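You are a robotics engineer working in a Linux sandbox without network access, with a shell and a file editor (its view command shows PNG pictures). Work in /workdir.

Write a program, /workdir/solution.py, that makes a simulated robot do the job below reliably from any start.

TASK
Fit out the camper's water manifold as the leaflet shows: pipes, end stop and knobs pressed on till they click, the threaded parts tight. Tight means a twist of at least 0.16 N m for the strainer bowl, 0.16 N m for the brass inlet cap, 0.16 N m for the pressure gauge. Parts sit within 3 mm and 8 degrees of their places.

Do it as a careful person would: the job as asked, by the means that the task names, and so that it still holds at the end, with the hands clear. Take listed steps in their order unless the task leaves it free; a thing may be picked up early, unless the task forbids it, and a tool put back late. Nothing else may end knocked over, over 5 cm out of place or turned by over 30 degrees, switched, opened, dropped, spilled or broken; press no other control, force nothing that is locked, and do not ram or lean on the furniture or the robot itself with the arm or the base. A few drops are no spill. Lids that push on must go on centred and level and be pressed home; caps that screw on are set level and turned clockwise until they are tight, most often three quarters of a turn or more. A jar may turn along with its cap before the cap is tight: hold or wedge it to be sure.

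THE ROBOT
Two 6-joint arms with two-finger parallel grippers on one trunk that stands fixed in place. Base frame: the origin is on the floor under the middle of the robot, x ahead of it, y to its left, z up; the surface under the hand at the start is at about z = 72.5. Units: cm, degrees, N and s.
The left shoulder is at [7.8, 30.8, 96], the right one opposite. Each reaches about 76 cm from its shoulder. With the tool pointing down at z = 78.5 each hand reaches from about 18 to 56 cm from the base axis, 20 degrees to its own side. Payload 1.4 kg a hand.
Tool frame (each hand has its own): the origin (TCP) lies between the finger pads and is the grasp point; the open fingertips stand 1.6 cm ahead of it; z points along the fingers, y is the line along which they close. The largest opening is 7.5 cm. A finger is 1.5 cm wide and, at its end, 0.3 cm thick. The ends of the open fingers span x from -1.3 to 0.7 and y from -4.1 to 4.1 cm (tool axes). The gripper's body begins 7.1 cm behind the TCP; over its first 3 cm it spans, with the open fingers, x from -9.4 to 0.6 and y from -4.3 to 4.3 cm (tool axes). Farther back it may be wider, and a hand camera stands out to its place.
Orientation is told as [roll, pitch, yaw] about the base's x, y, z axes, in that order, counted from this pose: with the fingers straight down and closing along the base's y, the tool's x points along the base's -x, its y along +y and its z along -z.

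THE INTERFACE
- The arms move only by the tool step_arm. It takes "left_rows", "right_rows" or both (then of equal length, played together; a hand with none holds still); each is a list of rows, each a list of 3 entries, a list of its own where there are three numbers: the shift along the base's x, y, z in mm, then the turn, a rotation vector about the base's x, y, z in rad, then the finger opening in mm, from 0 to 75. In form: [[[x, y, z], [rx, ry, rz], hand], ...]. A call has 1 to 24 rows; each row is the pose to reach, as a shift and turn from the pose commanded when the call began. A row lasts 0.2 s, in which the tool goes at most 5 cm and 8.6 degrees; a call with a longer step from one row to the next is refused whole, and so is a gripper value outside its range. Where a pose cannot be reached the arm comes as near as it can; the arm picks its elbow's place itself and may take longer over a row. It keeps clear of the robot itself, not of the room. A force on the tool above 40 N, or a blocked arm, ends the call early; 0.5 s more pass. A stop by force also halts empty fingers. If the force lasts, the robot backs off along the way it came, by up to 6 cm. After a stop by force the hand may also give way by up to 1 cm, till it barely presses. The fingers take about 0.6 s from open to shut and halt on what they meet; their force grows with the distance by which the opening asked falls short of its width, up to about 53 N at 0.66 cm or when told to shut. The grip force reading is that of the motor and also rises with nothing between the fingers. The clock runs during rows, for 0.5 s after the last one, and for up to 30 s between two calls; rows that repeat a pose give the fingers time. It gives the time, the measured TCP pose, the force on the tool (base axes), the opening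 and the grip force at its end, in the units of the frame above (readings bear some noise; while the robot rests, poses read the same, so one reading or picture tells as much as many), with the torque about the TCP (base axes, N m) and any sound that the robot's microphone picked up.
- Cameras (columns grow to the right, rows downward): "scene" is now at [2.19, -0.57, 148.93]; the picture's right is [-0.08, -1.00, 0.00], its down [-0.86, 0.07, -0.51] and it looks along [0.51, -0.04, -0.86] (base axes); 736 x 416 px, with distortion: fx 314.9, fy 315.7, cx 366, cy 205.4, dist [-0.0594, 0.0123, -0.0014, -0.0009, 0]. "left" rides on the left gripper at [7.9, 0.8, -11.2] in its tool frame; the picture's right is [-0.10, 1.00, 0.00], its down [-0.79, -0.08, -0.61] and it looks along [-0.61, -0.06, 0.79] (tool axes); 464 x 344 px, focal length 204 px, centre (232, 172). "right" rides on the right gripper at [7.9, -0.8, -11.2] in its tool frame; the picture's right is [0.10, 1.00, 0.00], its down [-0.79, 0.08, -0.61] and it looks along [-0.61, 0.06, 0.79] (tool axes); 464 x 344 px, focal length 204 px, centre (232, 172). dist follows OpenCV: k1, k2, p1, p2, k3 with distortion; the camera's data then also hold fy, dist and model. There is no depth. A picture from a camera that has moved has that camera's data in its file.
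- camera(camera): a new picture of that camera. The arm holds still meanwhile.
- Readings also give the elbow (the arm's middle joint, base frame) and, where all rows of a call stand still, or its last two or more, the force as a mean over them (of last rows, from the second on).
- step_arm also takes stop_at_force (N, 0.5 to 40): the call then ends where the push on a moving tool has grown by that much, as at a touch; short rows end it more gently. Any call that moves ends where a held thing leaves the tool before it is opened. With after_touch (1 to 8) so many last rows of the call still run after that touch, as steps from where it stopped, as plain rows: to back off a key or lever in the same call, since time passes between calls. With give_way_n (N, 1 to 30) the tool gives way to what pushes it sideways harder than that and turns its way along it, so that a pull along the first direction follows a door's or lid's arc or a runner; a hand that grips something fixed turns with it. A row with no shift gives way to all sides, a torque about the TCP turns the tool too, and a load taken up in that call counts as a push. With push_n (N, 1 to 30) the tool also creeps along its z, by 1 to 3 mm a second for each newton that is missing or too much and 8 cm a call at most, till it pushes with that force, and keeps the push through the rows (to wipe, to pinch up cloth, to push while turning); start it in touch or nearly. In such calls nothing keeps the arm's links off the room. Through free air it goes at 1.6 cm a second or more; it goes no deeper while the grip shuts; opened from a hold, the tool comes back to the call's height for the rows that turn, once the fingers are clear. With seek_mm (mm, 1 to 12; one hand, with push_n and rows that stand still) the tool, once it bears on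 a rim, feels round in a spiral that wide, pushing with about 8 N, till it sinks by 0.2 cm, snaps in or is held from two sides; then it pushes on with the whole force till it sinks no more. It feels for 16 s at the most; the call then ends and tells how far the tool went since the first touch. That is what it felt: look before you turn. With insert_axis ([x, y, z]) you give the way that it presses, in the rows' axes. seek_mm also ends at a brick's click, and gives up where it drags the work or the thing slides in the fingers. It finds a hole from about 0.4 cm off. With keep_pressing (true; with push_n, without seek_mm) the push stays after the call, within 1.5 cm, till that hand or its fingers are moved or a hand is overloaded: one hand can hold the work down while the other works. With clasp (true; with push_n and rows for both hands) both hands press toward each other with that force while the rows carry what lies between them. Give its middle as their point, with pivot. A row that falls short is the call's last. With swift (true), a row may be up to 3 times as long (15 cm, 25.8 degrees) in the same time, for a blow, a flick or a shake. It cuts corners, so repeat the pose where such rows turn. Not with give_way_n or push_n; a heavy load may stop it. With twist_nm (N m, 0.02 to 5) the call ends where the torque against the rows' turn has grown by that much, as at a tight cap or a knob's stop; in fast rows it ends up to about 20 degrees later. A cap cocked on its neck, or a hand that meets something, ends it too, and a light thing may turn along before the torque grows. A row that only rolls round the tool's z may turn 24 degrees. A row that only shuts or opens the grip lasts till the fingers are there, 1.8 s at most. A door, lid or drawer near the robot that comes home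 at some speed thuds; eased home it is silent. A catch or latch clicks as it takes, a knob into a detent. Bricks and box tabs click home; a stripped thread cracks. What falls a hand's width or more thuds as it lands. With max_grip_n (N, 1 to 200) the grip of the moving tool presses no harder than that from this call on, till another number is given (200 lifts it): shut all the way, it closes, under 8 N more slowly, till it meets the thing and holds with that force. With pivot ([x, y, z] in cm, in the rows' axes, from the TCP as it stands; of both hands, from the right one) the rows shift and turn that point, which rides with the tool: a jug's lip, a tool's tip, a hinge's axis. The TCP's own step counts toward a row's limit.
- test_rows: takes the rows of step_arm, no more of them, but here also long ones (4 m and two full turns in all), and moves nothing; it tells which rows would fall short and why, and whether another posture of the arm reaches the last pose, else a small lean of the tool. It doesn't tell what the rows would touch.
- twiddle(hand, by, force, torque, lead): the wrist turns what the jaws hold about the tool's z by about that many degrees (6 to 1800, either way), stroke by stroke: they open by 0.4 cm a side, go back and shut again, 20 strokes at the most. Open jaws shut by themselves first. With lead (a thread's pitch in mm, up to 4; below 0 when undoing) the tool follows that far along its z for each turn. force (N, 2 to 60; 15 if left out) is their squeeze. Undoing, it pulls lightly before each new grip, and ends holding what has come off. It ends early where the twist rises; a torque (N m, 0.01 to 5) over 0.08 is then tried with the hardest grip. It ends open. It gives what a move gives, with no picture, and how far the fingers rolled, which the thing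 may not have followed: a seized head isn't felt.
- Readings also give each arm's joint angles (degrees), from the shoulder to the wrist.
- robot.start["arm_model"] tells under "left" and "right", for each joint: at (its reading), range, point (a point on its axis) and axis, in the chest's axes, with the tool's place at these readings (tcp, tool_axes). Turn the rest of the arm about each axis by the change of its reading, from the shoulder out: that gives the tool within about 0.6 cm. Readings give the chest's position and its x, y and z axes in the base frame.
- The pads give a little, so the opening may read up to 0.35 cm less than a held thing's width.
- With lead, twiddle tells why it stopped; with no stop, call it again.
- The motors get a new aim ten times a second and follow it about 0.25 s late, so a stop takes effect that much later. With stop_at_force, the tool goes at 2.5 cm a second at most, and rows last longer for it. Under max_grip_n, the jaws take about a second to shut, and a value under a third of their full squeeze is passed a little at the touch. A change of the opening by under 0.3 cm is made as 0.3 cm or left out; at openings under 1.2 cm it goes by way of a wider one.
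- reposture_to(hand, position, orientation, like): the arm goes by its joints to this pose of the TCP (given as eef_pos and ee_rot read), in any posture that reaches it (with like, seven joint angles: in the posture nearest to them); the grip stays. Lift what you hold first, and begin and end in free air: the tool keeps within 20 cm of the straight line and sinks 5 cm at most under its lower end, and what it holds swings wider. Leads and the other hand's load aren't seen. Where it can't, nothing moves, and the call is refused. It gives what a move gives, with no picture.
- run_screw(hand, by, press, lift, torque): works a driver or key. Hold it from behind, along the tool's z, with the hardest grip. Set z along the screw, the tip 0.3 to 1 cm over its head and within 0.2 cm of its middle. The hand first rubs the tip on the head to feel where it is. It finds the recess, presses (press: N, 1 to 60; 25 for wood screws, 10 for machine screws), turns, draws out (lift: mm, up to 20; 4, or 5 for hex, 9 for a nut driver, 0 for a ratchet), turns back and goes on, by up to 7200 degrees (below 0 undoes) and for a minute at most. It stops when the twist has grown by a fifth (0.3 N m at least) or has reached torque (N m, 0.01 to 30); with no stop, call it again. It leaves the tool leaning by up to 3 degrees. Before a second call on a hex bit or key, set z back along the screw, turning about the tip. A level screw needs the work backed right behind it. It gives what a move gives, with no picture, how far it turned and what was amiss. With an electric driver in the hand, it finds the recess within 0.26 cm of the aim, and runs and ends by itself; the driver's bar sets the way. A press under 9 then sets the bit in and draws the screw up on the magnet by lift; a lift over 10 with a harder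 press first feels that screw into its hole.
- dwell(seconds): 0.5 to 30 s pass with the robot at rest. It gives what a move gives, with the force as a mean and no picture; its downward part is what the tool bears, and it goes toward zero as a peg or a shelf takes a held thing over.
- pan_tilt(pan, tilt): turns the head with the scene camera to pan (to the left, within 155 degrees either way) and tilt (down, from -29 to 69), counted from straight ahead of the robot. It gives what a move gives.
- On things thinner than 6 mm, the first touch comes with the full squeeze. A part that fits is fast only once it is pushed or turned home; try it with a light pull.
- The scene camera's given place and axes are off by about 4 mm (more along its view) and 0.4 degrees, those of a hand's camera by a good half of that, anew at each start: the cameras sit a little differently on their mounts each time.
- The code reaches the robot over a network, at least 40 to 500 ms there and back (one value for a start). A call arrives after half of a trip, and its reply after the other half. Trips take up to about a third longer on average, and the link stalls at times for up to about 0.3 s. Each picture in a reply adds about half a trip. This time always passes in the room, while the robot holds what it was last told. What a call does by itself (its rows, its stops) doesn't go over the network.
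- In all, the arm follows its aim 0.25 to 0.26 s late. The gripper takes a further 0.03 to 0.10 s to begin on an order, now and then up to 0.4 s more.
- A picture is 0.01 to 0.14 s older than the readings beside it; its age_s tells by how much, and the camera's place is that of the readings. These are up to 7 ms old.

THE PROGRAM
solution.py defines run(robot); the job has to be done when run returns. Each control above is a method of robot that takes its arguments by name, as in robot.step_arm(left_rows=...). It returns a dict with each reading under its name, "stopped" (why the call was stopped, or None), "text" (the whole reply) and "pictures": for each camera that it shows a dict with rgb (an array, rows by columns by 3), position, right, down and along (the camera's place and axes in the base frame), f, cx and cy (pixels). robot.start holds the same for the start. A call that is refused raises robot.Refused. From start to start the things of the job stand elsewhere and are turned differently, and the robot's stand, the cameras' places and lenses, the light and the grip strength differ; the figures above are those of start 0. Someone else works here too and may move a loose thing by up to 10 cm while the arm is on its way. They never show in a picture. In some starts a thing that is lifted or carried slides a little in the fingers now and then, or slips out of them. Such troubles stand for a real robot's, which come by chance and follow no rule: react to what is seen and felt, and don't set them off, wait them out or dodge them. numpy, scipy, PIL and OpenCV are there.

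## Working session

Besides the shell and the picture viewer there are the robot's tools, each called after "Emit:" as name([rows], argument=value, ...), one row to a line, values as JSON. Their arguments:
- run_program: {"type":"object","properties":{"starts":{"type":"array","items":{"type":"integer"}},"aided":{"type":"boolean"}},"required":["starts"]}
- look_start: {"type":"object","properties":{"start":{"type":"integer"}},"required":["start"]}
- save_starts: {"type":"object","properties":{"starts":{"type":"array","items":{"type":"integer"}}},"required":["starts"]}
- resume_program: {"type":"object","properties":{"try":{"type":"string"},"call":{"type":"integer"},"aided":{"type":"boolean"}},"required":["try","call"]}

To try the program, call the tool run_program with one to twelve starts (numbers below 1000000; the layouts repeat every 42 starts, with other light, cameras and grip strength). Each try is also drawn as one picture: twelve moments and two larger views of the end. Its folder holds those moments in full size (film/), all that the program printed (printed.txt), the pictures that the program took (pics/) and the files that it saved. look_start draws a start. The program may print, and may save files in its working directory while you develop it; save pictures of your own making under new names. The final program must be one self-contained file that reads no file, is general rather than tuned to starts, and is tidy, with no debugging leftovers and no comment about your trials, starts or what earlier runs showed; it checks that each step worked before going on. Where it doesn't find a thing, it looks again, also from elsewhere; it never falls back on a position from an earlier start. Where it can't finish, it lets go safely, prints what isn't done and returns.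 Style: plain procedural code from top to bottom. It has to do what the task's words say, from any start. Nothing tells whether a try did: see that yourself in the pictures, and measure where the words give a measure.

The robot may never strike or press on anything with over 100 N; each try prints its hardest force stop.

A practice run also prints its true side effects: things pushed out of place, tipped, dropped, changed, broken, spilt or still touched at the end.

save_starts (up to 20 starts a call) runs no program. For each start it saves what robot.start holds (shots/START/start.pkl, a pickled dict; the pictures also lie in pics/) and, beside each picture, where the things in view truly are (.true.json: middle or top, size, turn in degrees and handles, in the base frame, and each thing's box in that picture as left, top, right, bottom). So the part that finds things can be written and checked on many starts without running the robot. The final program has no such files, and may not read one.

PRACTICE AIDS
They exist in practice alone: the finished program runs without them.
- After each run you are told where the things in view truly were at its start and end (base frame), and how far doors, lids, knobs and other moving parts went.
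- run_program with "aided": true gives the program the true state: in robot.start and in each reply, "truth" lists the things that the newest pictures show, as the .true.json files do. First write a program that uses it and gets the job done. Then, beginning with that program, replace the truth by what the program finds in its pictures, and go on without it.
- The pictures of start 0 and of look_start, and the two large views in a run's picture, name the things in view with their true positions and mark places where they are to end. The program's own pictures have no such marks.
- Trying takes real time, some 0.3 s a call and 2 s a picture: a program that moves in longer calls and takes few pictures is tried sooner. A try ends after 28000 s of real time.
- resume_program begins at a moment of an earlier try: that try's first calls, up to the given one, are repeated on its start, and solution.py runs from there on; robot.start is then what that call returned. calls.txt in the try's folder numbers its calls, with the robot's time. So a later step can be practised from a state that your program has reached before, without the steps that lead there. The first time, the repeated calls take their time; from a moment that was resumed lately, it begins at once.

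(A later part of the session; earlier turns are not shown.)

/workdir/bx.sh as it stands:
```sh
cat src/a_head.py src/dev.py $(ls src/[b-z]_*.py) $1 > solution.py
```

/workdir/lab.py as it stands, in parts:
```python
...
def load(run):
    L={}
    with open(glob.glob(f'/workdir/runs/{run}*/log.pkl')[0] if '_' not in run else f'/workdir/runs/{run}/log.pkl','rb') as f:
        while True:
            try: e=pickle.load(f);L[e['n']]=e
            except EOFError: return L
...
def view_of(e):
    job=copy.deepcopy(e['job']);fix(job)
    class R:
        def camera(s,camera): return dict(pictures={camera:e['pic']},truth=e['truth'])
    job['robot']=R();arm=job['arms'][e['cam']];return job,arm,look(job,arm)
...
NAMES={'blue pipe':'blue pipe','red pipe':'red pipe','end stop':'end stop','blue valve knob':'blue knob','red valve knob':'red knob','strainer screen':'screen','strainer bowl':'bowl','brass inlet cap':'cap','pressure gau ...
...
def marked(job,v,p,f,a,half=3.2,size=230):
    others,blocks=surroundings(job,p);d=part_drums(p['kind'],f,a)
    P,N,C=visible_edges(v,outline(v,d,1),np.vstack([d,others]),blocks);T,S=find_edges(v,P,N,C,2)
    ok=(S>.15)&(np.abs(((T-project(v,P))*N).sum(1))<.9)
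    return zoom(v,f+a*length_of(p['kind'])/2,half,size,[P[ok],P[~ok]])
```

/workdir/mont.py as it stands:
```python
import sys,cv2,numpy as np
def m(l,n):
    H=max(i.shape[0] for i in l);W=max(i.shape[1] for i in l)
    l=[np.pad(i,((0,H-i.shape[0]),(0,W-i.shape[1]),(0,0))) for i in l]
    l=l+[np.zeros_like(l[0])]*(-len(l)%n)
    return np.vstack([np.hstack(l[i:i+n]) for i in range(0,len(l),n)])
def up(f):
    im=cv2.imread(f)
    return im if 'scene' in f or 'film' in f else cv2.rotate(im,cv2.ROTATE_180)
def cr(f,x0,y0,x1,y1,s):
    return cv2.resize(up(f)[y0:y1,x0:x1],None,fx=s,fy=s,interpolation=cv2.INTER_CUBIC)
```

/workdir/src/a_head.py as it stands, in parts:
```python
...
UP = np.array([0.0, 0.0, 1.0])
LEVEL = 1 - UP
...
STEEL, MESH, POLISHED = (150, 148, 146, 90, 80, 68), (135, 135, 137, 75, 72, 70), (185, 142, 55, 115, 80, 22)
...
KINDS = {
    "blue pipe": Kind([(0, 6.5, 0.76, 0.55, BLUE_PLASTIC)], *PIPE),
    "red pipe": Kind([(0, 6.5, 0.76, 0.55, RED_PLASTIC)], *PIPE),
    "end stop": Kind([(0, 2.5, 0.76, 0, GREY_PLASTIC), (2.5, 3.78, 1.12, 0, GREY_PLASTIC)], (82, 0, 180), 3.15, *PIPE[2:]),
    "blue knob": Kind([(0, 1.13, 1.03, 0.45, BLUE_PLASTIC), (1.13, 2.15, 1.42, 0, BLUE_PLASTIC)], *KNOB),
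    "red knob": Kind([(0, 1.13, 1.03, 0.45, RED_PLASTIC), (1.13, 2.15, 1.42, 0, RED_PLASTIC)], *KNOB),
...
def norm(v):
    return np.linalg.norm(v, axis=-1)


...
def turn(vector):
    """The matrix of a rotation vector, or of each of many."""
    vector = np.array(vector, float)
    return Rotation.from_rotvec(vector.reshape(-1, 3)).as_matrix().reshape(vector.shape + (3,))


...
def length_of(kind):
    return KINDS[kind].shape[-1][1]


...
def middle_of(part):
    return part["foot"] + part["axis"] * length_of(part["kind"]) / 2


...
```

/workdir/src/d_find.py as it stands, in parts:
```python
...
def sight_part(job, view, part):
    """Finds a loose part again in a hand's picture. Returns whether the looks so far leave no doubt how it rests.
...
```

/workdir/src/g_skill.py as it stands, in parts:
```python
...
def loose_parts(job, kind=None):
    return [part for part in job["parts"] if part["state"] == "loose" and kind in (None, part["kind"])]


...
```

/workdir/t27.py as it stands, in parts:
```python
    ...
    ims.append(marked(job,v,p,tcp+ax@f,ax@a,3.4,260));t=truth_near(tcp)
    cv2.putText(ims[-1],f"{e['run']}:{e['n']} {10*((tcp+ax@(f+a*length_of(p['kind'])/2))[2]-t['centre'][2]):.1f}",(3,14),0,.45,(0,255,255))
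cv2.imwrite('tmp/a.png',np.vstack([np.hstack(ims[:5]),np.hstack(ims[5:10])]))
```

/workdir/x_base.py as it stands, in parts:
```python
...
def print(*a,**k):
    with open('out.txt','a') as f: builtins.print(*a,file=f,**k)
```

```bash
cd /workdir && cat src/g_skill.py
```

```text
# ---------------------------------------------------------------- getting to know the table and the arms

def survey(job):
    """Finds the panel and the loose parts afresh, with the head turned other ways while something is missing."""
    for arm in job["arms"].values():
        park(job, arm)
    job["parts"] = [part for part in job["parts"] if part.get("stays")]
    for pan, tilt in ((0, 58), (20, 54), (-22, 54), (0, 46)):
        job["robot"].pan_tilt(pan=pan, tilt=tilt)
        view = new_view(take_picture(job, "scene"))
        balance(view, project(view, MAP[36:100:4, 70:230:4]))
        if find_panel(job, view):
            if "table" not in job:
                job["table"] = find_table(view)
            job["leaflet"], job["board"] = find_leaflet(job, view), find_board(job, view)
            find_parts(job, view)
            job["clutter"] = find_clutter(job, view)
            trace('SURVEY', missing_kinds(job), len(job['clutter']), job['board'][0])  # dev
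            if not missing_kinds(job):
                break
    if "table" not in job:
        raise Setback("the manifold panel is nowhere to be seen")


def take_turn(job, arm):
    """Clears the table for one arm."""
    for other in job["arms"].values():
        if other is not arm:
            park(job, other)


def calibrate(job, arm):
    """Looks at the panel from several postures to learn how far the arm's readings are off."""
    take_turn(job, arm)
    hand, good = arm["hand"], 0
    distance, way = norm((job["origin"] - shoulder(hand)) * LEVEL), bearing(hand, job["origin"])
    for aside, reach, height, tilt, yaw in ((0, 42, 20, 15, 0), (22, 37, 15, 8, -25), (-6, 54, 14, 32, 30),
                                            (0, 36, 22, 10, 15), (8, 48, 17, 25, -15)):
        spot = shoulder(hand) + turn(UP * (way + SIDE[hand] * aside * DEG))[:, 0] * min(reach, distance - 4)
        travel(job, arm, LEVEL * spot + UP * (TABLE + height), tool_axes(way + SIDE[hand] * yaw * DEG, tilt * DEG), 6)
        if arm["lens"] is arm["given lens"]:
            locate_lens(arm, take_picture(job, hand), job["reply"][hand + "_width"])
        good += look(job, arm)["anchored"]
        if good == 3:
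            arm["known"] = True
            trace('CALIB', hand, arm['errors'][:9] / DEG, arm['errors'][9:12])  # dev
            return
    raise Setback(f"the {hand} hand's camera does not find the panel")


def search_by_hand(job, kind):
    """Looks over the table with the hands' cameras for a part that the head doesn't see."""
    for hand, arm in job["arms"].items():
        for yaw, reach, tilt in ((-35, 50, 22), (-10, 50, 22), (15, 50, 22), (0, 27, 0), (-45, 32, 0)):
            take_turn(job, arm)
            spot = shoulder(hand) + turn(UP * SIDE[hand] * yaw * DEG) @ [reach, 0, -4]
            travel(job, arm, spot, tool_axes(SIDE[hand] * yaw * DEG, tilt * DEG), 4)
            find_parts(job, look(job, arm))
            if loose_parts(job, kind):
                return
    raise Setback(f"the {kind} is nowhere to be seen")


# ---------------------------------------------------------------- picking up and setting down

def loose_parts(job, kind=None):
    return [part for part in job["parts"] if part["state"] == "loose" and kind in (None, part["kind"])]


def way_out(axes):
    """A steep way up along which the open jaws pass what lies between them."""
    return unit(UP - 0.6 * axes[2, 1] * axes[:, 1])


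def rise(job, arm, height):
    tcp, axes = true_pose(arm, arm["aim"])
    follow(job, arm, shaken(way_to(arm, tcp + height * (UP if arm["held"] else way_out(axes)), axes, 0.35), 1.2))


def sight_neighbours(job, view, part):
    """Refines the places of the loose parts round a part, which the hand has to keep clear of."""
    for other in loose_parts(job):
        if other is not part and norm(other["foot"] - part["foot"]) < 12:
            fit = fit_part(job, view, other, other["foot"], other["axis"], 0.4 * np.eye(6, 2), (6, 3, 2))
            if fit.share > 0.7:
                other["foot"] = fit.foot


def look_from_aside(job, arm, part, axes):
    """Looks at a part once more with the wrist rolled by a quarter turn, which swings the camera round it."""
    rolled = axes @ turn(UP * np.copysign(np.pi / 2, arm["aim"][5]))
    go_over(job, arm, middle_of(part) - 4.5 * axes[:, 2], rolled)
    with suppress(Setback):
        sight_part(job, look(job, arm), part)


def approach(job, arm, part, grip):
    """Hovers over a part and looks at it. Returns the tool's axes for the grip, or None if it no longer suits."""
    take_turn(job, arm)
    arm["opening"] = float(opening_for(grip))
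    planned, tcp, axes = best_stance(*stances(job, arm, part, part["foot"], part["axis"], grip[None]))
    for _ in range(4):
        job["trying"] = [(tcp, axes)]
        go_over(job, arm, tcp + 4 * way_out(axes), axes)
        view = look(job, arm)
        doubtful = not sight_part(job, view, part) and len(part["votes"]) == 1
        sight_neighbours(job, view, part)
        if doubtful:
            look_from_aside(job, arm, part, axes)
        choices = stances(job, arm, part, part["foot"], part["axis"], grip[None])
        if choices[0].min() > planned + 1.5:
            break
        _, new_tcp, new_axes = best_stance(*choices)
        if not doubtful and norm(new_tcp - tcp) < 1.2 and norm(turn_vector(new_axes @ axes.T)) < 15 * DEG:
            return new_axes
        tcp, axes = new_tcp, new_axes
    return None


def grasp(job, arm, kind, grip, force=200):
    """Shuts the fingers and checks that they met the part."""
    width = set_fingers(job, arm, 0, force)
    trace('grasp', width, grip[7]) if abs(width - grip[7]) > .4 else 0  # dev
    if abs(width + 0.15 - grip[7]) > 0.45 + abs(grip[4]):
        set_fingers(job, arm, max(width + 1, opening_for(grip)))
        raise Setback(f"the fingers did not get hold of the {kind}")


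def pick_up(job, arm, part, grip, axes):
    """Goes down round a sighted part, fixes its place by a second line of sight, grips it and lifts it."""
    balls, offset, (foot, depth) = hand_balls(arm["hand"], arm["opening"]), -axes @ grip[:3], part["seen"]
    dip = UP * max(0.15 - clearance(job, balls, part["foot"] + offset[None], axes[None])[1].min(), 0)
    freedom = np.c_[np.diag([0.13, 0.13, 0.1, 0.02, 0.02, 0.07]), depth]
    follow(job, arm, shaken(way_to(arm, foot + offset + 3 * way_out(axes), axes, 0.4), 1.5))
    for _ in range(2):
        settle(job, arm, foot + offset + dip + 0.15 * UP, axes, 0.3)
        view = look(job, arm)
        fit = fit_part(job, view, part, foot, part["axis"], freedom, (7, 4, 2))
        shift = norm(fit.foot - foot) * (fit.share > 0.38)
        tr(job, 'low', part, *fit[:3], 'by', 10 * (fit.foot - foot), dip[2])  # dev
        foot, part["axis"] = fit[:2] if shift else (foot, part["axis"])
        if shift < 0.6:
            break
    if settle(job, arm, foot + offset + dip, axes, 0.15, 3) > 0.4:
        raise Setback(f"the hand does not get down to the {part['kind']}")
    if dip.any():
        follow(job, arm, shaken([joints_for(arm, foot + offset, axes)] * 6, 1.5))
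    tcp, axes = pose_now(job, arm)
    grasp(job, arm, part["kind"], grip, 200 if grip[6] < 1.5 and not dip.any() else 12)
    foot, axis = axes.T @ (foot - tcp), axes.T @ part["axis"]
    foot[1], axis[1] = grip[1], grip[4]
    part["gripped"] = part["in hand"] = foot, unit(axis)
    part["state"], part["grip"], arm["held"] = "held", grip, part
    rise(job, arm, 3)
    job["trying"] = []


def still_holds(job, arm):
    return job["reply"][arm["hand"] + "_width"] > 0.8


def sight_load(job, arm):
    """Finds how the held part sits between the fingers, where it may have slid down or turned."""
    part, view = arm["held"], look(job, arm)
    if not still_holds(job, arm):
        raise Setback(f"the {part['kind']} has slipped out of the fingers")
    (tcp, axes), (foot, axis) = view["tool"], part["gripped"]
    skew = 0.12 * (abs(axis[1]) > 0.2)
    freedom = np.kron(np.eye(2), axes) @ np.diag([0.2, 0.07, 0.2, 0.01 + skew, 0.05 + skew, 0.01 + skew])
    best = unmoved = fit_part(job, view, part, tcp + axes @ foot, axes @ axis, freedom, (6, 3, 2))
    to_beat = best.share + 0.06
    for angle in (0, -0.3, 0.3, -0.6, 0.6):
        for slide in (0, -0.5, -1, -1.5, 0.5) if not angle or best.share < 0.6 else ():
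            turned = axes @ turn([0, angle, 0])
            guess = tcp + axes @ PADS[0] + turned @ (foot - PADS[0])
            fit = fit_part(job, view, part, guess + slide * UP, turned @ axis,
                           np.c_[freedom * (2 if angle else 1), 0.6 * np.eye(6)[2]], (6, 4, 3, 2))
            merit = fit.share - 0.14 * bool(angle)
            if merit > to_beat and (angle or norm(np.cross(fit.foot - guess, unit(tcp - view["at"]))) > 0.25):
                best, to_beat = fit, merit
    tr(job, 'load', part, *best[:3], 'slid', 10 * (axes.T @ (best[0] - tcp) - foot), 'MULTI' if best is not unmoved else '')  # dev
    if best.share > 0.3:
        part["in hand"] = axes.T @ (best.foot - tcp), axes.T @ best.axis
    if best.share > 0.5 and best is not unmoved:
        part["gripped"] = part["in hand"]


def grip_now(arm):
    return np.r_[(*arm["held"]["in hand"], arm["held"]["grip"][6:])]


def holding_at(arm, foot, axes, axis=UP):
    """The tool pose, with axes near those given, that has the held part at foot and axis."""
    own_foot, own_axis = arm["held"]["in hand"]
    axes = swing(axes @ own_axis, axis) @ axes
    return foot - axes @ own_foot, axes


def load_pose(job, arm):
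    tcp, axes = pose_now(job, arm)
    return tcp + axes @ arm["held"]["in hand"][0], axes @ arm["held"]["in hand"][1]


def let_go(job, arm):
    """Opens the fingers, notes where the part stays, and lifts the hand off it."""
    part = arm["held"]
    part["foot"], part["axis"] = load_pose(job, arm)
    part["state"], part["votes"], arm["held"] = "loose", [], None
    if "seat" in part:
        part.update(state="seated", foot=seat_place(job, part["seat"], KINDS[part["kind"]].home), axis=UP)
    set_fingers(job, arm, job["reply"][arm["hand"] + "_width"] + 1.7)
    rise(job, arm, 3.5)


def set_down(job, arm, foot, axis):
    part = arm["held"]
    axes = best_stance(*stances(job, arm, part, foot, axis, part["grip"][None], 15, 0.17))[2]
    go_over(job, arm, *holding_at(arm, foot + UP, axes, axis))
    sight_load(job, arm)
    tcp, axes = holding_at(arm, foot, axes, axis)
    heights = clearance(job, hand_balls(arm["hand"], 4), tcp[None], axes[None])[1]
    settle(job, arm, tcp - UP * min(heights.min(), 0.12), axes, tries=1)
    let_go(job, arm)


def fetch(job, seat, aside=None):
    """Gets a part for the seat into a hand with a grip that suits the seat, or only moves the given part aside."""
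    for _ in range(8):
        if not loose_parts(job, seat[0]):
            search_by_hand(job, seat[0])
        part, arm, grip, place = plan(job, [aside] if aside else loose_parts(job, seat[0]), seat, bool(aside))
        axes = approach(job, arm, part, grip)
        if axes is not None:
            pick_up(job, arm, part, grip, axes)
            if place:
                set_down(job, arm, *place[:2])
            if aside or not place:
                return arm
    raise Setback(f"the {seat[0]} would not come to lie so that it can be fitted")


# ---------------------------------------------------------------- fitting the parts

def pressing(arm, foot, axes, force):
    """The joint angles to ask for so that the held part, upright at foot, bears down with this force."""
    return leaning(arm["hand"], joints_for(arm, *holding_at(arm, foot, axes)), arm["held"]["in hand"][0], force)


def hover(job, arm, seat):
    """Brings the held part to just over its seat, and returns the tool's axes there."""
    part = arm["held"]
    rim = KINDS[part["kind"]].rim
    axes = best_stance(*seat_stances(job, arm, part, seat, part["grip"][None]))[2]
    go_over(job, arm, *holding_at(arm, seat_place(job, seat, rim + 1.5), axes), 2.5)
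    sight_load(job, arm)
    grip, planned = grip_now(arm), part["grip"]
    if norm(grip[:3] - planned[:3]) > 0.5 or angle_between(grip[3:6], planned[3:6]) > 6 * DEG:
        axes = best_stance(*seat_stances(job, arm, part, seat, grip[None]))[2]
    top = KINDS["screen"].home + length_of("screen") if part["kind"] == "bowl" else rim
    settle(job, arm, *holding_at(arm, seat_place(job, seat, top + 0.7), axes))
    sight_load(job, arm)
    if top > rim:
        settle(job, arm, *holding_at(arm, seat_place(job, seat, top + 0.5), axes))
        comes_off(job, arm, seat, axes)
        sight_load(job, arm)
    return axes


def comes_off(job, arm, seat, axes):
    """Moves the held part gently to a little over the seat's rim. Returns whether it has come free of the seat."""
    rim = KINDS[arm["held"]["kind"]].rim
    way = way_to(arm, *holding_at(arm, seat_place(job, seat, rim + 0.9), axes), 0.2)
    follow(job, arm, shaken(np.vstack([way, [way[-1]] * 6]), 1.7))
    trace('pull', load_pose(job, arm)[0] - seat_place(job, seat, rim))  # dev
    return load_pose(job, arm)[0][2] > TABLE + rim + 0.3


def enter(job, arm, seat, axes):
    """Lowers the held part onto the seat and feels round in a spiral till it sinks. Returns whether it did."""
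    kind = KINDS[arm["held"]["kind"]]
    rim = wanted = seat_place(job, seat, kind.rim)
    heights = np.r_[[0.6] * 4, np.linspace(0.6, -0.15, 12), [-0.15] * 3]
    follow(job, arm, shaken([pressing(arm, rim + UP * height, axes, 0) for height in heights], 2))
    job["drift"], correction = 0.25, np.zeros(3)
    for count in range(14):
        foot = load_pose(job, arm)[0]
        if foot[2] < TABLE + kind.sunk:
            trace('entered', count, 10 * (foot - rim))  # dev
            return True
        correction += 0.7 * (wanted - foot) * LEVEL * bool(count)
        wanted = rim + turn(UP * 1.3 * count)[:, 0] * 0.08 * max(count - 1, 0) ** 0.7
        aim = LEVEL * (wanted + correction) + UP * (min(foot[2], rim[2]) - 0.15)
        follow(job, arm, shaken([pressing(arm, aim, axes, 1)] * 8, 2))
    trace('NOT entered', 10 * (foot - rim))  # dev
    return False


def press(job, arm, seat, axes, most):
    """Presses the held part straight down, harder and harder till it clicks. Returns whether it did."""
    set_fingers(job, arm, 0) if job["reply"][arm["hand"] + "_grasp_force"] < most else None
    home, clicks = seat_place(job, seat, KINDS[arm["held"]["kind"]].home + 0.05), job["clicks"]
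    for force in np.arange(2.5, most + 0.1, 2.5):
        ramp = np.linspace(pressing(arm, home, axes, force - 2.5), pressing(arm, home, axes, force), 6)
        if play(job, arm, shaken(ramp, 1.3))["stopped"] or job["clicks"] > clicks:
            break
    trace('pressed', force, job['clicks'] - clicks, 10 * (load_pose(job, arm)[0] - home), job['reply'][arm['hand'] + '_contact_force'])  # dev
    play(job, arm, np.linspace(arm["aim"], pressing(arm, home, axes, 0), 9)[1:])
    return job["clicks"] > clicks


def catch_thread(job, arm, seat, axes):
    """Gives the held part a first turn under a light push, and tries with a light pull whether it has caught."""
    foot = seat_place(job, seat, KINDS[arm["held"]["kind"]].sunk - 0.1)
    turns = turn(np.outer(DEG * np.r_[0, 0, 0, 0:-21:-2.5], UP)) @ axes
    follow(job, arm, shaken([pressing(arm, foot, turned, 2.5) for turned in turns], 1.5))
    return not comes_off(job, arm, seat, turns[-1])


def sits_right(job, arm, part):
    """Looks whether a part that was let go stands upright on its seat."""
    freedom = np.diag([0.2, 0.2, 0.4, 0.05, 0.05, 0.05])
    fit = fit_part(job, look(job, arm), part, part["foot"], UP, freedom, (6, 3, 2))
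    tr(job, 'SITS', part, *fit[:3], 10 * (fit.foot - part['foot']))  # dev
    return fit.share > 0.3 and norm(fit.foot - part["foot"]) < 0.6


def press_home(job, arm, seat, axes):
    """Presses till the part clicks; where the fingers have come down too far for that, they take it anew."""
    part, grip = arm["held"], arm["held"]["grip"]
    home = KINDS[part["kind"]].home
    if press(job, arm, seat, axes, 35):
        return True
    if load_pose(job, arm)[0][2] > TABLE + home + 0.2:
        return False
    let_go(job, arm)
    arm["opening"] = float(opening_for(grip))
    _, tcp, axes = best_stance(*seat_stances(job, arm, part, seat, grip[None]))
    go_over(job, arm, tcp + 2 * UP, axes)
    look(job, arm)
    settle(job, arm, seat_place(job, seat, home + 0.25) - axes @ grip[:3], axes)
    grasp(job, arm, part["kind"], grip)
    part["gripped"] = part["in hand"] = grip[:3], grip[3:6]
    part["state"], arm["held"] = "held", part
    return press(job, arm, seat, axes, 37.5)


def set_on(job, arm, seat):
    """Puts the held part on its seat and lets go: pressed till it clicks, set down, or caught in its thread."""
    part, axes = arm["held"], hover(job, arm, seat)
    joint = KINDS[part["kind"]].joint
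    for _ in range(3):
        if enter(job, arm, seat, axes) or joint == "thread":
            part["seat"] = seat
            if joint == "thread":
                stays = catch_thread(job, arm, seat, axes)
            elif joint == "click":
                stays = press_home(job, arm, seat, axes)
            else:
                stays = press(job, arm, seat, axes, 2.5) or True
            if stays:
                let_go(job, arm)
                part["stays"] = sits_right(job, arm, part) or joint != "loose"
                part["done"] = part["stays"] and joint != "thread"
                return
            del part["seat"]
        comes_off(job, arm, seat, axes)
        sight_load(job, arm)
    raise Setback(f"the {part['kind']} would not go onto its seat")


def turned_since(job, arm, axes):
    return -turn_vector(pose_now(job, arm)[1] @ axes.T)[2]


def resists(job, arm, middle):
    """Asks for a small clockwise turn. Only a firm twist keeps the soft wrist two degrees short of it."""
    tcp, axes = pose_now(job, arm)
    turns = turn(np.outer(-PROBE * np.array([0.25, 0.5, 0.75, 1, 1, 1]), UP))
    follow(job, arm, joints_for(arm, middle + turns @ (tcp - middle), turns @ axes))
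    trace('probe', turned_since(job, arm, axes) / DEG, job['reply'][arm['hand'] + '_moment'][2])  # dev
    return turned_since(job, arm, axes) < PROBE - 2 * DEG


def screw_tight(job, part):
    """Turns a part that has caught its thread clockwise, stroke by stroke, till it resists in two grips running."""
    seat, kind = part["seat"], KINDS[part["kind"]]
    arm, grip, stroke = plan_strokes(job, part, seat)
    take_turn(job, arm)
    arm["opening"], resisted = float(opening_for(grip)), 0

    def tcp_for(axes):
        height = max(kind.home + 0.6 - PITCH * part.get("turned", 0) / (2 * np.pi), kind.home)
        return seat_place(job, seat, height) - axes @ grip[:3]

    go_over(job, arm, tcp_for(stroke[0]) + 2 * UP, stroke[0])
    look(job, arm)
    for _ in range(90):
        settle(job, arm, tcp_for(stroke[0]), stroke[0], 0.2)
        if norm(look(job, arm)["tool"][0] - tcp_for(stroke[0])) > 0.25:
            settle(job, arm, tcp_for(stroke[0]), stroke[0], 0.2)
        grasp(job, arm, part["kind"], grip, 105 / radius_of(part["kind"]))
        before = pose_now(job, arm)[1]
        resisted = resisted + 1 if resists(job, arm, part["foot"]) else 0
        if not resisted:
            play(job, arm, joints_for(arm, tcp_for(stroke[2:]), stroke[2:]), twist_nm=TWIST)
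        turned = turned_since(job, arm, before)
        part["turned"], job["drift"] = part.get("turned", 0) + turned, 0.2
        trace('stroke', round(turned / DEG), round(part['turned'] / DEG), bool(job['reply']['stopped']), job['reply'][arm['hand'] + '_moment'][2], [(t['yaw'], t['foot_top_z'][0], t['centre'][:2]) for t in [truth_near(middle_of(part) + UP * .3)] if t])  # dev
        set_fingers(job, arm, opening_for(grip))
        if resisted == 2:
            rise(job, arm, 3.5)
            part["done"] = sits_right(job, arm, part) or part["turned"] > 900 * DEG
            return
        if part["turned"] > 2200 * DEG:
            break
        back = stroke[:max(int(turned / (4 * DEG)), 1)][::-2]
        follow(job, arm, shaken(joints_for(arm, tcp_for(back), back), 1.2))
    raise Setback(f"the {part['kind']} does not come tight")
```

```bash
cd /workdir && export OMP_NUM_THREADS=1 && cat t28.py lab.py ed.py && sh bx.sh && time python t28.py 2>&1 | tail -40
```

```text
import os,sys
if os.environ.get('OLD'): exec(open('lab.py').read().replace('/src/','/src_021/').replace(';fix(job)',''))
else: exec(open('lab.py').read())
from multiprocessing import Pool
D=pickle.load(open('tmp/sights.pkl','rb'));OUT=[]
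def tr(job,tag,part,foot,axis,score,share,*m): OUT[:]=foot,axis,score,share
def one(i):
    e=D[i];job,arm,view=view_of(e);k=e['kind'];tcp=view['tool'][0]
    p=min(loose_parts(job,k),key=lambda p:norm((middle_of(p)-tcp)*LEVEL));p['votes']=[]
    t=min([t for t in e['truth'] if NAMES.get(t['name'])==k],key=lambda t:norm(middle_of(p)-t['centre']))
    pn=[t for t in e['truth'] if t['name']=='manifold panel'];t0=time.time()
    try: sure=sight_part(job,view,p)
    except Setback as s: return e['run'],e['n'],str(s)
    f,a,sc,sh=OUT;off=(job['origin']-pn[0]['centre'])*LEVEL if pn and view['anchored'] else np.nan
    return e['run'],e['n'],k.split()[-1],[*(10*(f+a*length_of(k)/2-t['centre']-off)@turn(UP*np.arctan2(*(tcp-view['at'])[1::-1]))),np.arccos(a[2])/DEG-t['tilt'],sc,sh,bool(sure),time.time()-t0]
with Pool(2) as p: O=p.map(one,range(len(D)))
print([o for o in O if len(o)==3])
for k in sorted({o[2] for o in O if len(o)>3}):
    A=np.array([o[3] for o in O if o[2]==k]);print(k,len(A),'mean',np.nanmean(A,0),'sd',np.nanstd(A[:,:3],0),'min',A[:,4:6].min(0),[(o[0][2:].replace('start',''),o[1],round(o[3][3]),o[3][6]) for o in O if o[2]==k and abs(o[3][3])>15][:6])
import os,sys,glob,json
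for _f in sorted(glob.glob('/workdir/src/[a-z]_*.py'))[:1]+['/workdir/src/dev.py']+sorted(glob.glob('/workdir/src/[a-z]_*.py'))[1:]: exec(compile(open(_f).read(),_f,'exec'))
import mont
VERB=[0]
def trace(*a):
    if VERB[0]: print(*a)
def load(run):
    L={}
    with open(glob.glob(f'/workdir/runs/{run}*/log.pkl')[0] if '_' not in run else f'/workdir/runs/{run}/log.pkl','rb') as f:
        while True:
            try: e=pickle.load(f);L[e['n']]=e
            except EOFError: return L
def fix(job):
    c=job['clutter']
    if c.shape[1]==15: job['clutter']=np.c_[c[:,:11],c[:,8:]]
    return job
def view_of(e):
    job=copy.deepcopy(e['job']);fix(job)
    class R:
        def camera(s,camera): return dict(pictures={camera:e['pic']},truth=e['truth'])
    job['robot']=R();arm=job['arms'][e['cam']];return job,arm,look(job,arm)
def trace_picture(job,cam,r): TRUTH[0]=r['truth'] or []
def zoom(view,c,half=3.2,size=400,pts=(),rot=True):
    p=project(view,np.array(c,float));h=half*view['f']/np.linalg.norm(c-view['at']);s=size/2/h*(-1 if rot else 1)
    M=np.array([[s,0,size/2-s*p[0]],[0,s,size/2-s*p[1]]]);im=np.clip(cv2.warpAffine(view['image'],M,(size,size),flags=cv2.INTER_CUBIC),0,255).astype(np.uint8)[...,::-1].copy()
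    for P,col in zip(pts,[(0,255,0),(255,0,255),(0,255,255),(255,255,0)]):
        if len(P):
            for u in project(view,P)@M[:,:2].T+M[:,2]: cv2.circle(im,(int(u[0]*16),int(u[1]*16)),12,col,-1,cv2.LINE_AA,4)
    return im
def edge_pts(view,kind,foot,axis):
    d=part_drums(kind,foot,axis);return visible_edges(view,outline(view,d,1.5),d,[])[0]
NAMES={'blue pipe':'blue pipe','red pipe':'red pipe','end stop':'end stop','blue valve knob':'blue knob','red valve knob':'red knob','strainer screen':'screen','strainer bowl':'bowl','brass inlet cap':'cap','pressure gauge':'gauge'}
def layout(s):
    seen={}
    for f in glob.glob(f'/workdir/shots/{s}/pics/*.true.json'):
        for t in json.load(open(f))['things']: seen[(t['name'],tuple(np.round(t['centre'])))]=t
    for f in glob.glob(f'/workdir/runs/014_start{s}/log.pkl'):
        for e in load(f'014_start{s}').values():
            for t in e['truth']: seen[(t['name'],tuple(np.round(t['centre'])))]=t
    return list(seen.values())
def first_survey(pic):
    job=dict(origin=TABLE*UP,axes=np.eye(3),parts=[]);v=new_view(pic)
    balance(v,project(v,MAP[36:100:4,70:230:4]).reshape(-1,2))
    if not find_panel(job,v): return None,v
    job['table']=find_table(v);job['leaflet']=find_leaflet(job,v);job['board']=find_board(job,v);find_parts(job,v);job['clutter']=find_clutter(job,v)
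    return job,v
def true_parts(s,job,v):
    T=layout(s);pn=[t for t in T if t['name']=='manifold panel']
    c=np.array(pn[0]['centre']) if pn else np.r_[np.round((job['origin'][:2]-[4.3,3])/5)*5+[4.35,3],0]
    off=(job['origin']-c)*LEVEL;P=[]
    for t in T:
        if t['name'] in NAMES and not any(norm(middle_of(p)-off-t['centre'])<1.5 for p in P):
            k=NAMES[t['name']];m=t['centre']+off;ax=UP
            if t['tilt']>5:
                ax=max([fit_part(dict(job,parts=[]),v,dict(kind=k,state="loose"),m-a*length_of(k)/2,a,np.diag([.1,.1,.01,.001,.001,.2]),(2,1.5))[1:][::-1] for a in resting_axes([t['tilt']],15)],key=lambda r:r[0])[1]
            P.append(dict(kind=k,foot=m-ax*length_of(k)/2,axis=ax,state='loose'))
    return P,off

def marked(job,v,p,f,a,half=3.2,size=230):
    others,blocks=surroundings(job,p);d=part_drums(p['kind'],f,a)
    P,N,C=visible_edges(v,outline(v,d,1),np.vstack([d,others]),blocks);T,S=find_edges(v,P,N,C,2)
    ok=(S>.15)&(np.abs(((T-project(v,P))*N).sum(1))<.9)
    return zoom(v,f+a*length_of(p['kind'])/2,half,size,[P[ok],P[~ok]])
def sub(f,*pairs):
    f='/workdir/'+f;s=open(f).read()
    for a,b in zip(pairs[::2],pairs[1::2]):
        assert s.count(a)==1,(f,s.count(a),a)
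        s=s.replace(a,b)
    open(f,'w').write(s)
def fn(f,name,text):
    import re
    f='/workdir/'+f;s=open(f).read();i=s.index('def '+name+'(');m=re.search(r'\n\n\n(?=\S)|\n*\Z',s[i:])
    open(f,'w').write(s[:i]+(text.strip('\n')+'\n\n\n' if text else '')+s[i+m.end():])
[('021_start10', 24, 'what was taken for the end stop has another outline')]
bowl 15 mean [-0.69 -0.63 -0.35  1.89  0.84  0.85  1.    1.07] sd [0.7  0.77 0.09] min [0.81 0.74] []
cap 21 mean [0.48 0.68 0.57 0.71 0.79 0.77 0.67 0.86] sd [0.85 0.73 0.11] min [0.73 0.54] []
gauge 14 mean [ 0.31 -1.03  0.18  7.63  0.78  0.55  0.43  0.82] sd [0.82 0.7  0.1 ] min [0.65 0.32] [('1_10', 512, 46, False), ('1_17', 531, 45, False)]
knob 36 mean [ 0.25  0.75 -0.1   0.63  0.76  0.94  0.92  1.26] sd [1.41 0.66 0.11] min [0.67 0.73] []
pipe 37 mean [1.01 0.21 0.6  0.53 0.68 0.75 1.   0.24] sd [1.27 0.81 0.28] min [0.59 0.61] []
screen 19 mean [ 2.15  0.02 -0.52  1.02  0.75  0.78  1.    0.32] sd [2.27 0.81 0.57] min [0.56 0.64] []
stop 36 mean [ 0.35  0.32 -0.09  0.44  0.72  0.66  0.86  0.46] sd [1.12 0.84 0.48] min [0.57 0.4 ] []
real	1m11.279s
user	2m11.802s
sys	0m8.084s
```

```bash
cd /workdir && export OMP_NUM_THREADS=1 && cat > t29.py <<'EOF'
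import sys
exec(open('lab.py').read())
D=pickle.load(open('tmp/sights.pkl','rb'));OUT=[]
def tr(job,tag,part,foot,axis,score,share,*m): OUT[:]=foot,axis,score,share
ims=[]
for e in D:
    k=e['kind']
    if not k.endswith(sys.argv[1]): continue
    if len(sys.argv)>2 and f"{e['run']}:{e['n']}" not in sys.argv[2:]: continue
    job,arm,view=view_of(e);tcp=view['tool'][0]
    p=min(loose_parts(job,k),key=lambda p:norm((middle_of(p)-tcp)*LEVEL));p['votes']=[]
    t=min([t for t in e['truth'] if NAMES.get(t['name'])==k],key=lambda t:norm(middle_of(p)-t['centre']))
    pn=[t for t in e['truth'] if t['name']=='manifold panel']
    try: sight_part(job,view,p)
    except Setback as s: print(s)
    f,a,sc,sh=OUT;off=(job['origin']-pn[0]['centre'])*LEVEL if pn and view['anchored'] else np.nan
    err=(10*(f+a*length_of(k)/2-t['centre']-off)@turn(UP*np.arctan2(*(tcp-view['at'])[1::-1])))
    im=marked(job,view,p,f,a,3.0,240);cv2.putText(im,f"{e['run'][1:3]}_{e['run'][9:]}:{e['n']} {err[0]:.1f} {sh:.2f}",(2,14),0,.45,(255,255,255),1);ims.append(im)
    if len(ims)==15: break
while len(ims)%5: ims.append(0*ims[0])
cv2.imwrite('tmp/a.png',np.vstack([np.hstack(ims[i:i+5]) for i in range(0,len(ims),5)]))
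EOF
python t29.py screen
```

```text
(no output)
```

View /workdir/tmp/a.png

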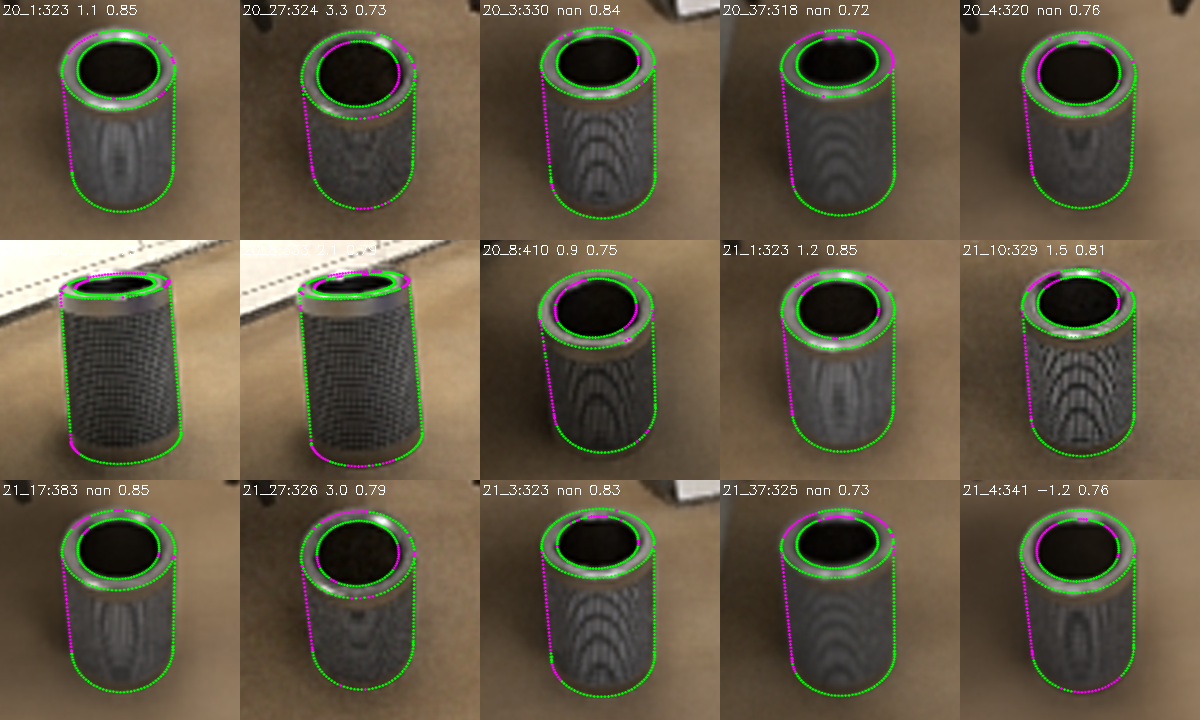

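```bash
cd /workdir && export OMP_NUM_THREADS=1 && cat > t30.py <<'EOF'
import sys
exec(open('lab.py').read())
from multiprocessing import Pool
D=[e for e in pickle.load(open('tmp/sights.pkl','rb')) if e['kind']=='screen'];OUT=[]
def tr(job,tag,part,foot,axis,score,share,*m): OUT[:]=foot,axis,score,share
V=[view_of(e) for e in D]
def one(shape):
    KINDS['screen']=KINDS['screen']._replace(shape=shape);R=[]
    for e,(job,arm,view) in zip(D,V):
        job=copy.deepcopy({k:v for k,v in job.items() if k!='robot'});k='screen';tcp=view['tool'][0]
        p=min(loose_parts(job,k),key=lambda p:norm((middle_of(p)-tcp)*LEVEL));p['votes']=[]
        t=min([t for t in e['truth'] if NAMES.get(t['name'])==k],key=lambda t:norm(middle_of(p)-t['centre']))
        pn=[t for t in e['truth'] if t['name']=='manifold panel']
        try: sight_part(job,view,p)
        except Setback as s: print(s)
        f,a,sc,sh=OUT;off=(job['origin']-pn[0]['centre'])*LEVEL if pn and view['anchored'] else np.nan
        R.append([(10*(f+a*length_of(k)/2-t['centre']-off)@turn(UP*np.arctan2(*(tcp-view['at'])[1::-1])))[0],sc,sh])
    R=np.array(R);return R[np.isfinite(R[:,0]),0].round(1),R[:,1:].mean(0),R[:,1:].min(0)
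M1=(75,72,70)
S=[[(0,3.53,1.28,.92,MESH)],[(0,3.53,1.28,.92,M1)],[(0,.3,1.28,.92,STEEL),(.3,3.23,1.24,.92,M1),(3.23,3.53,1.28,.92,STEEL)],[(0,.3,1.28,.92,STEEL),(.3,3.3,1.24,.92,M1),(3.3,3.6,1.28,.92,STEEL)],[(0,3.6,1.28,.92,MESH)],[(0,3.6,1.28,.92,M1)]]
with Pool(2) as p:
    for r in p.map(one,S): print(*r)
print([t for t in D[0]['truth'] if 'screen' in t['name']])
EOF
python t30.py
```

```text
[ 1.1  3.3  2.   2.1  0.9  1.2  1.5  3.  -1.2  1.6  8.8  1.4] [0.75 0.78] [0.56 0.64]
[ 1.1  3.1  2.   2.   0.8  1.1  1.4  3.  -1.4  1.6  1.4  1.5] [0.76 0.67] [0.59 0.56]
[ 1.   3.   0.3  0.2 -0.9  1.   1.2  2.8 -1.2  0.1 -0.3  0.1] [0.74 0.63] [0.55 0.56]
[ 0.8  2.8  1.   0.9 -1.2  0.8  1.1  2.6 -1.6  0.9  0.3  0.6] [0.74 0.61] [0.55 0.49]
[ 0.9  2.9  2.5  2.5  0.5  1.   1.3  2.7 -1.4  2.   9.5  1.7] [0.74 0.78] [0.56 0.62]
[ 0.8  2.9  2.5  2.3  0.5  0.9  1.2  2.7 -1.6  2.2  1.7  1.9] [0.75 0.65] [0.59 0.52]
[{'name': 'strainer screen', 'centre': [61.1, 27.7, 74.3], 'size': [2.6, 2.6, 3.6], 'yaw': 134.0, 'tilt': 0, 'foot_top_z': [72.5, 76.1]}]
```

```bash
cd /workdir && export OMP_NUM_THREADS=1 && python - <<'EOF'
s=open('t30.py').read()
import re
s=re.sub(r"\nS=\[.*\n","\nS=[[(0,.3,1.28,.92,STEEL),(.3,3.25,1.28,.92,M1),(3.25,3.55,1.28,.92,STEEL)],[(0,3.55,1.28,.92,STEEL)],[(0,3.55,1.27,.92,(150,148,146,80,75,69))],[(0,3.55,1.27,.92,(120,118,116,80,75,69))],[(0,3.55,1.26,.92,M1)],[(0,3.55,1.26,.92,(85,80,75))]]\n",s)
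open('t30.py','w').write(s)
EOF
python t30.py; python t29.py screen 021_start8:$(python -c "
import pickle
print([e['n'] for e in pickle.load(open('tmp/sights.pkl','rb')) if e['kind']=='screen' and e['run']=='021_start8'][0])") 020_start8:391 020_start8:392; python -c "
import pickle
print([(e['run'],e['n']) for e in pickle.load(open('tmp/sights.pkl','rb')) if e['kind']=='screen'])"
```

```text
[ 1.   3.   0.7  0.7  0.5  1.   1.1  2.8 -1.3  0.4  0.1  0.4] [0.74 0.76] [0.55 0.65]
[ 1.   3.1  4.5  4.6  0.6  1.   1.4  2.8 -1.3 -0.6  1.9 -0.3] [0.53 0.72] [0.31 0.43]
[ 0.9  3.   1.9  1.9  0.7  1.1  1.3  2.7 -1.3  1.5 -0.1  1.3] [0.78 0.78] [0.6  0.69]
[ 0.9  3.1  1.9  1.9  0.7  1.1  1.4  2.9 -1.3  1.6 -0.1  1.3] [0.78 0.81] [0.6  0.69]
[ 0.8  2.9  1.7  1.5  0.5  0.9  1.2  2.8 -1.6  1.5  0.9  0.9] [0.76 0.67] [0.59 0.59]
[ 0.8  2.9  1.7  1.5  0.6  0.9  1.2  2.8 -1.6  1.5  7.5  0.7] [0.79 0.66] [0.62 0.5 ]
[{'name': 'strainer screen', 'centre': [61.1, 27.7, 74.3], 'size': [2.6, 2.6, 3.6], 'yaw': 134.0, 'tilt': 0, 'foot_top_z': [72.5, 76.1]}]
[('020_start1', 323), ('020_start27', 324), ('020_start3', 330), ('020_start37', 318), ('020_start4', 320), ('020_start8', 330), ('020_start8', 333), ('020_start8', 410), ('021_start1', 323), ('021_start10', 329), ('021_start17', 383), ('021_start27', 326), ('021_start3', 323), ('021_start37', 325), ('021_start4', 341), ('021_start5', 309), ('021_start8', 327), ('021_start8', 330), ('021_start8', 333)]
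```

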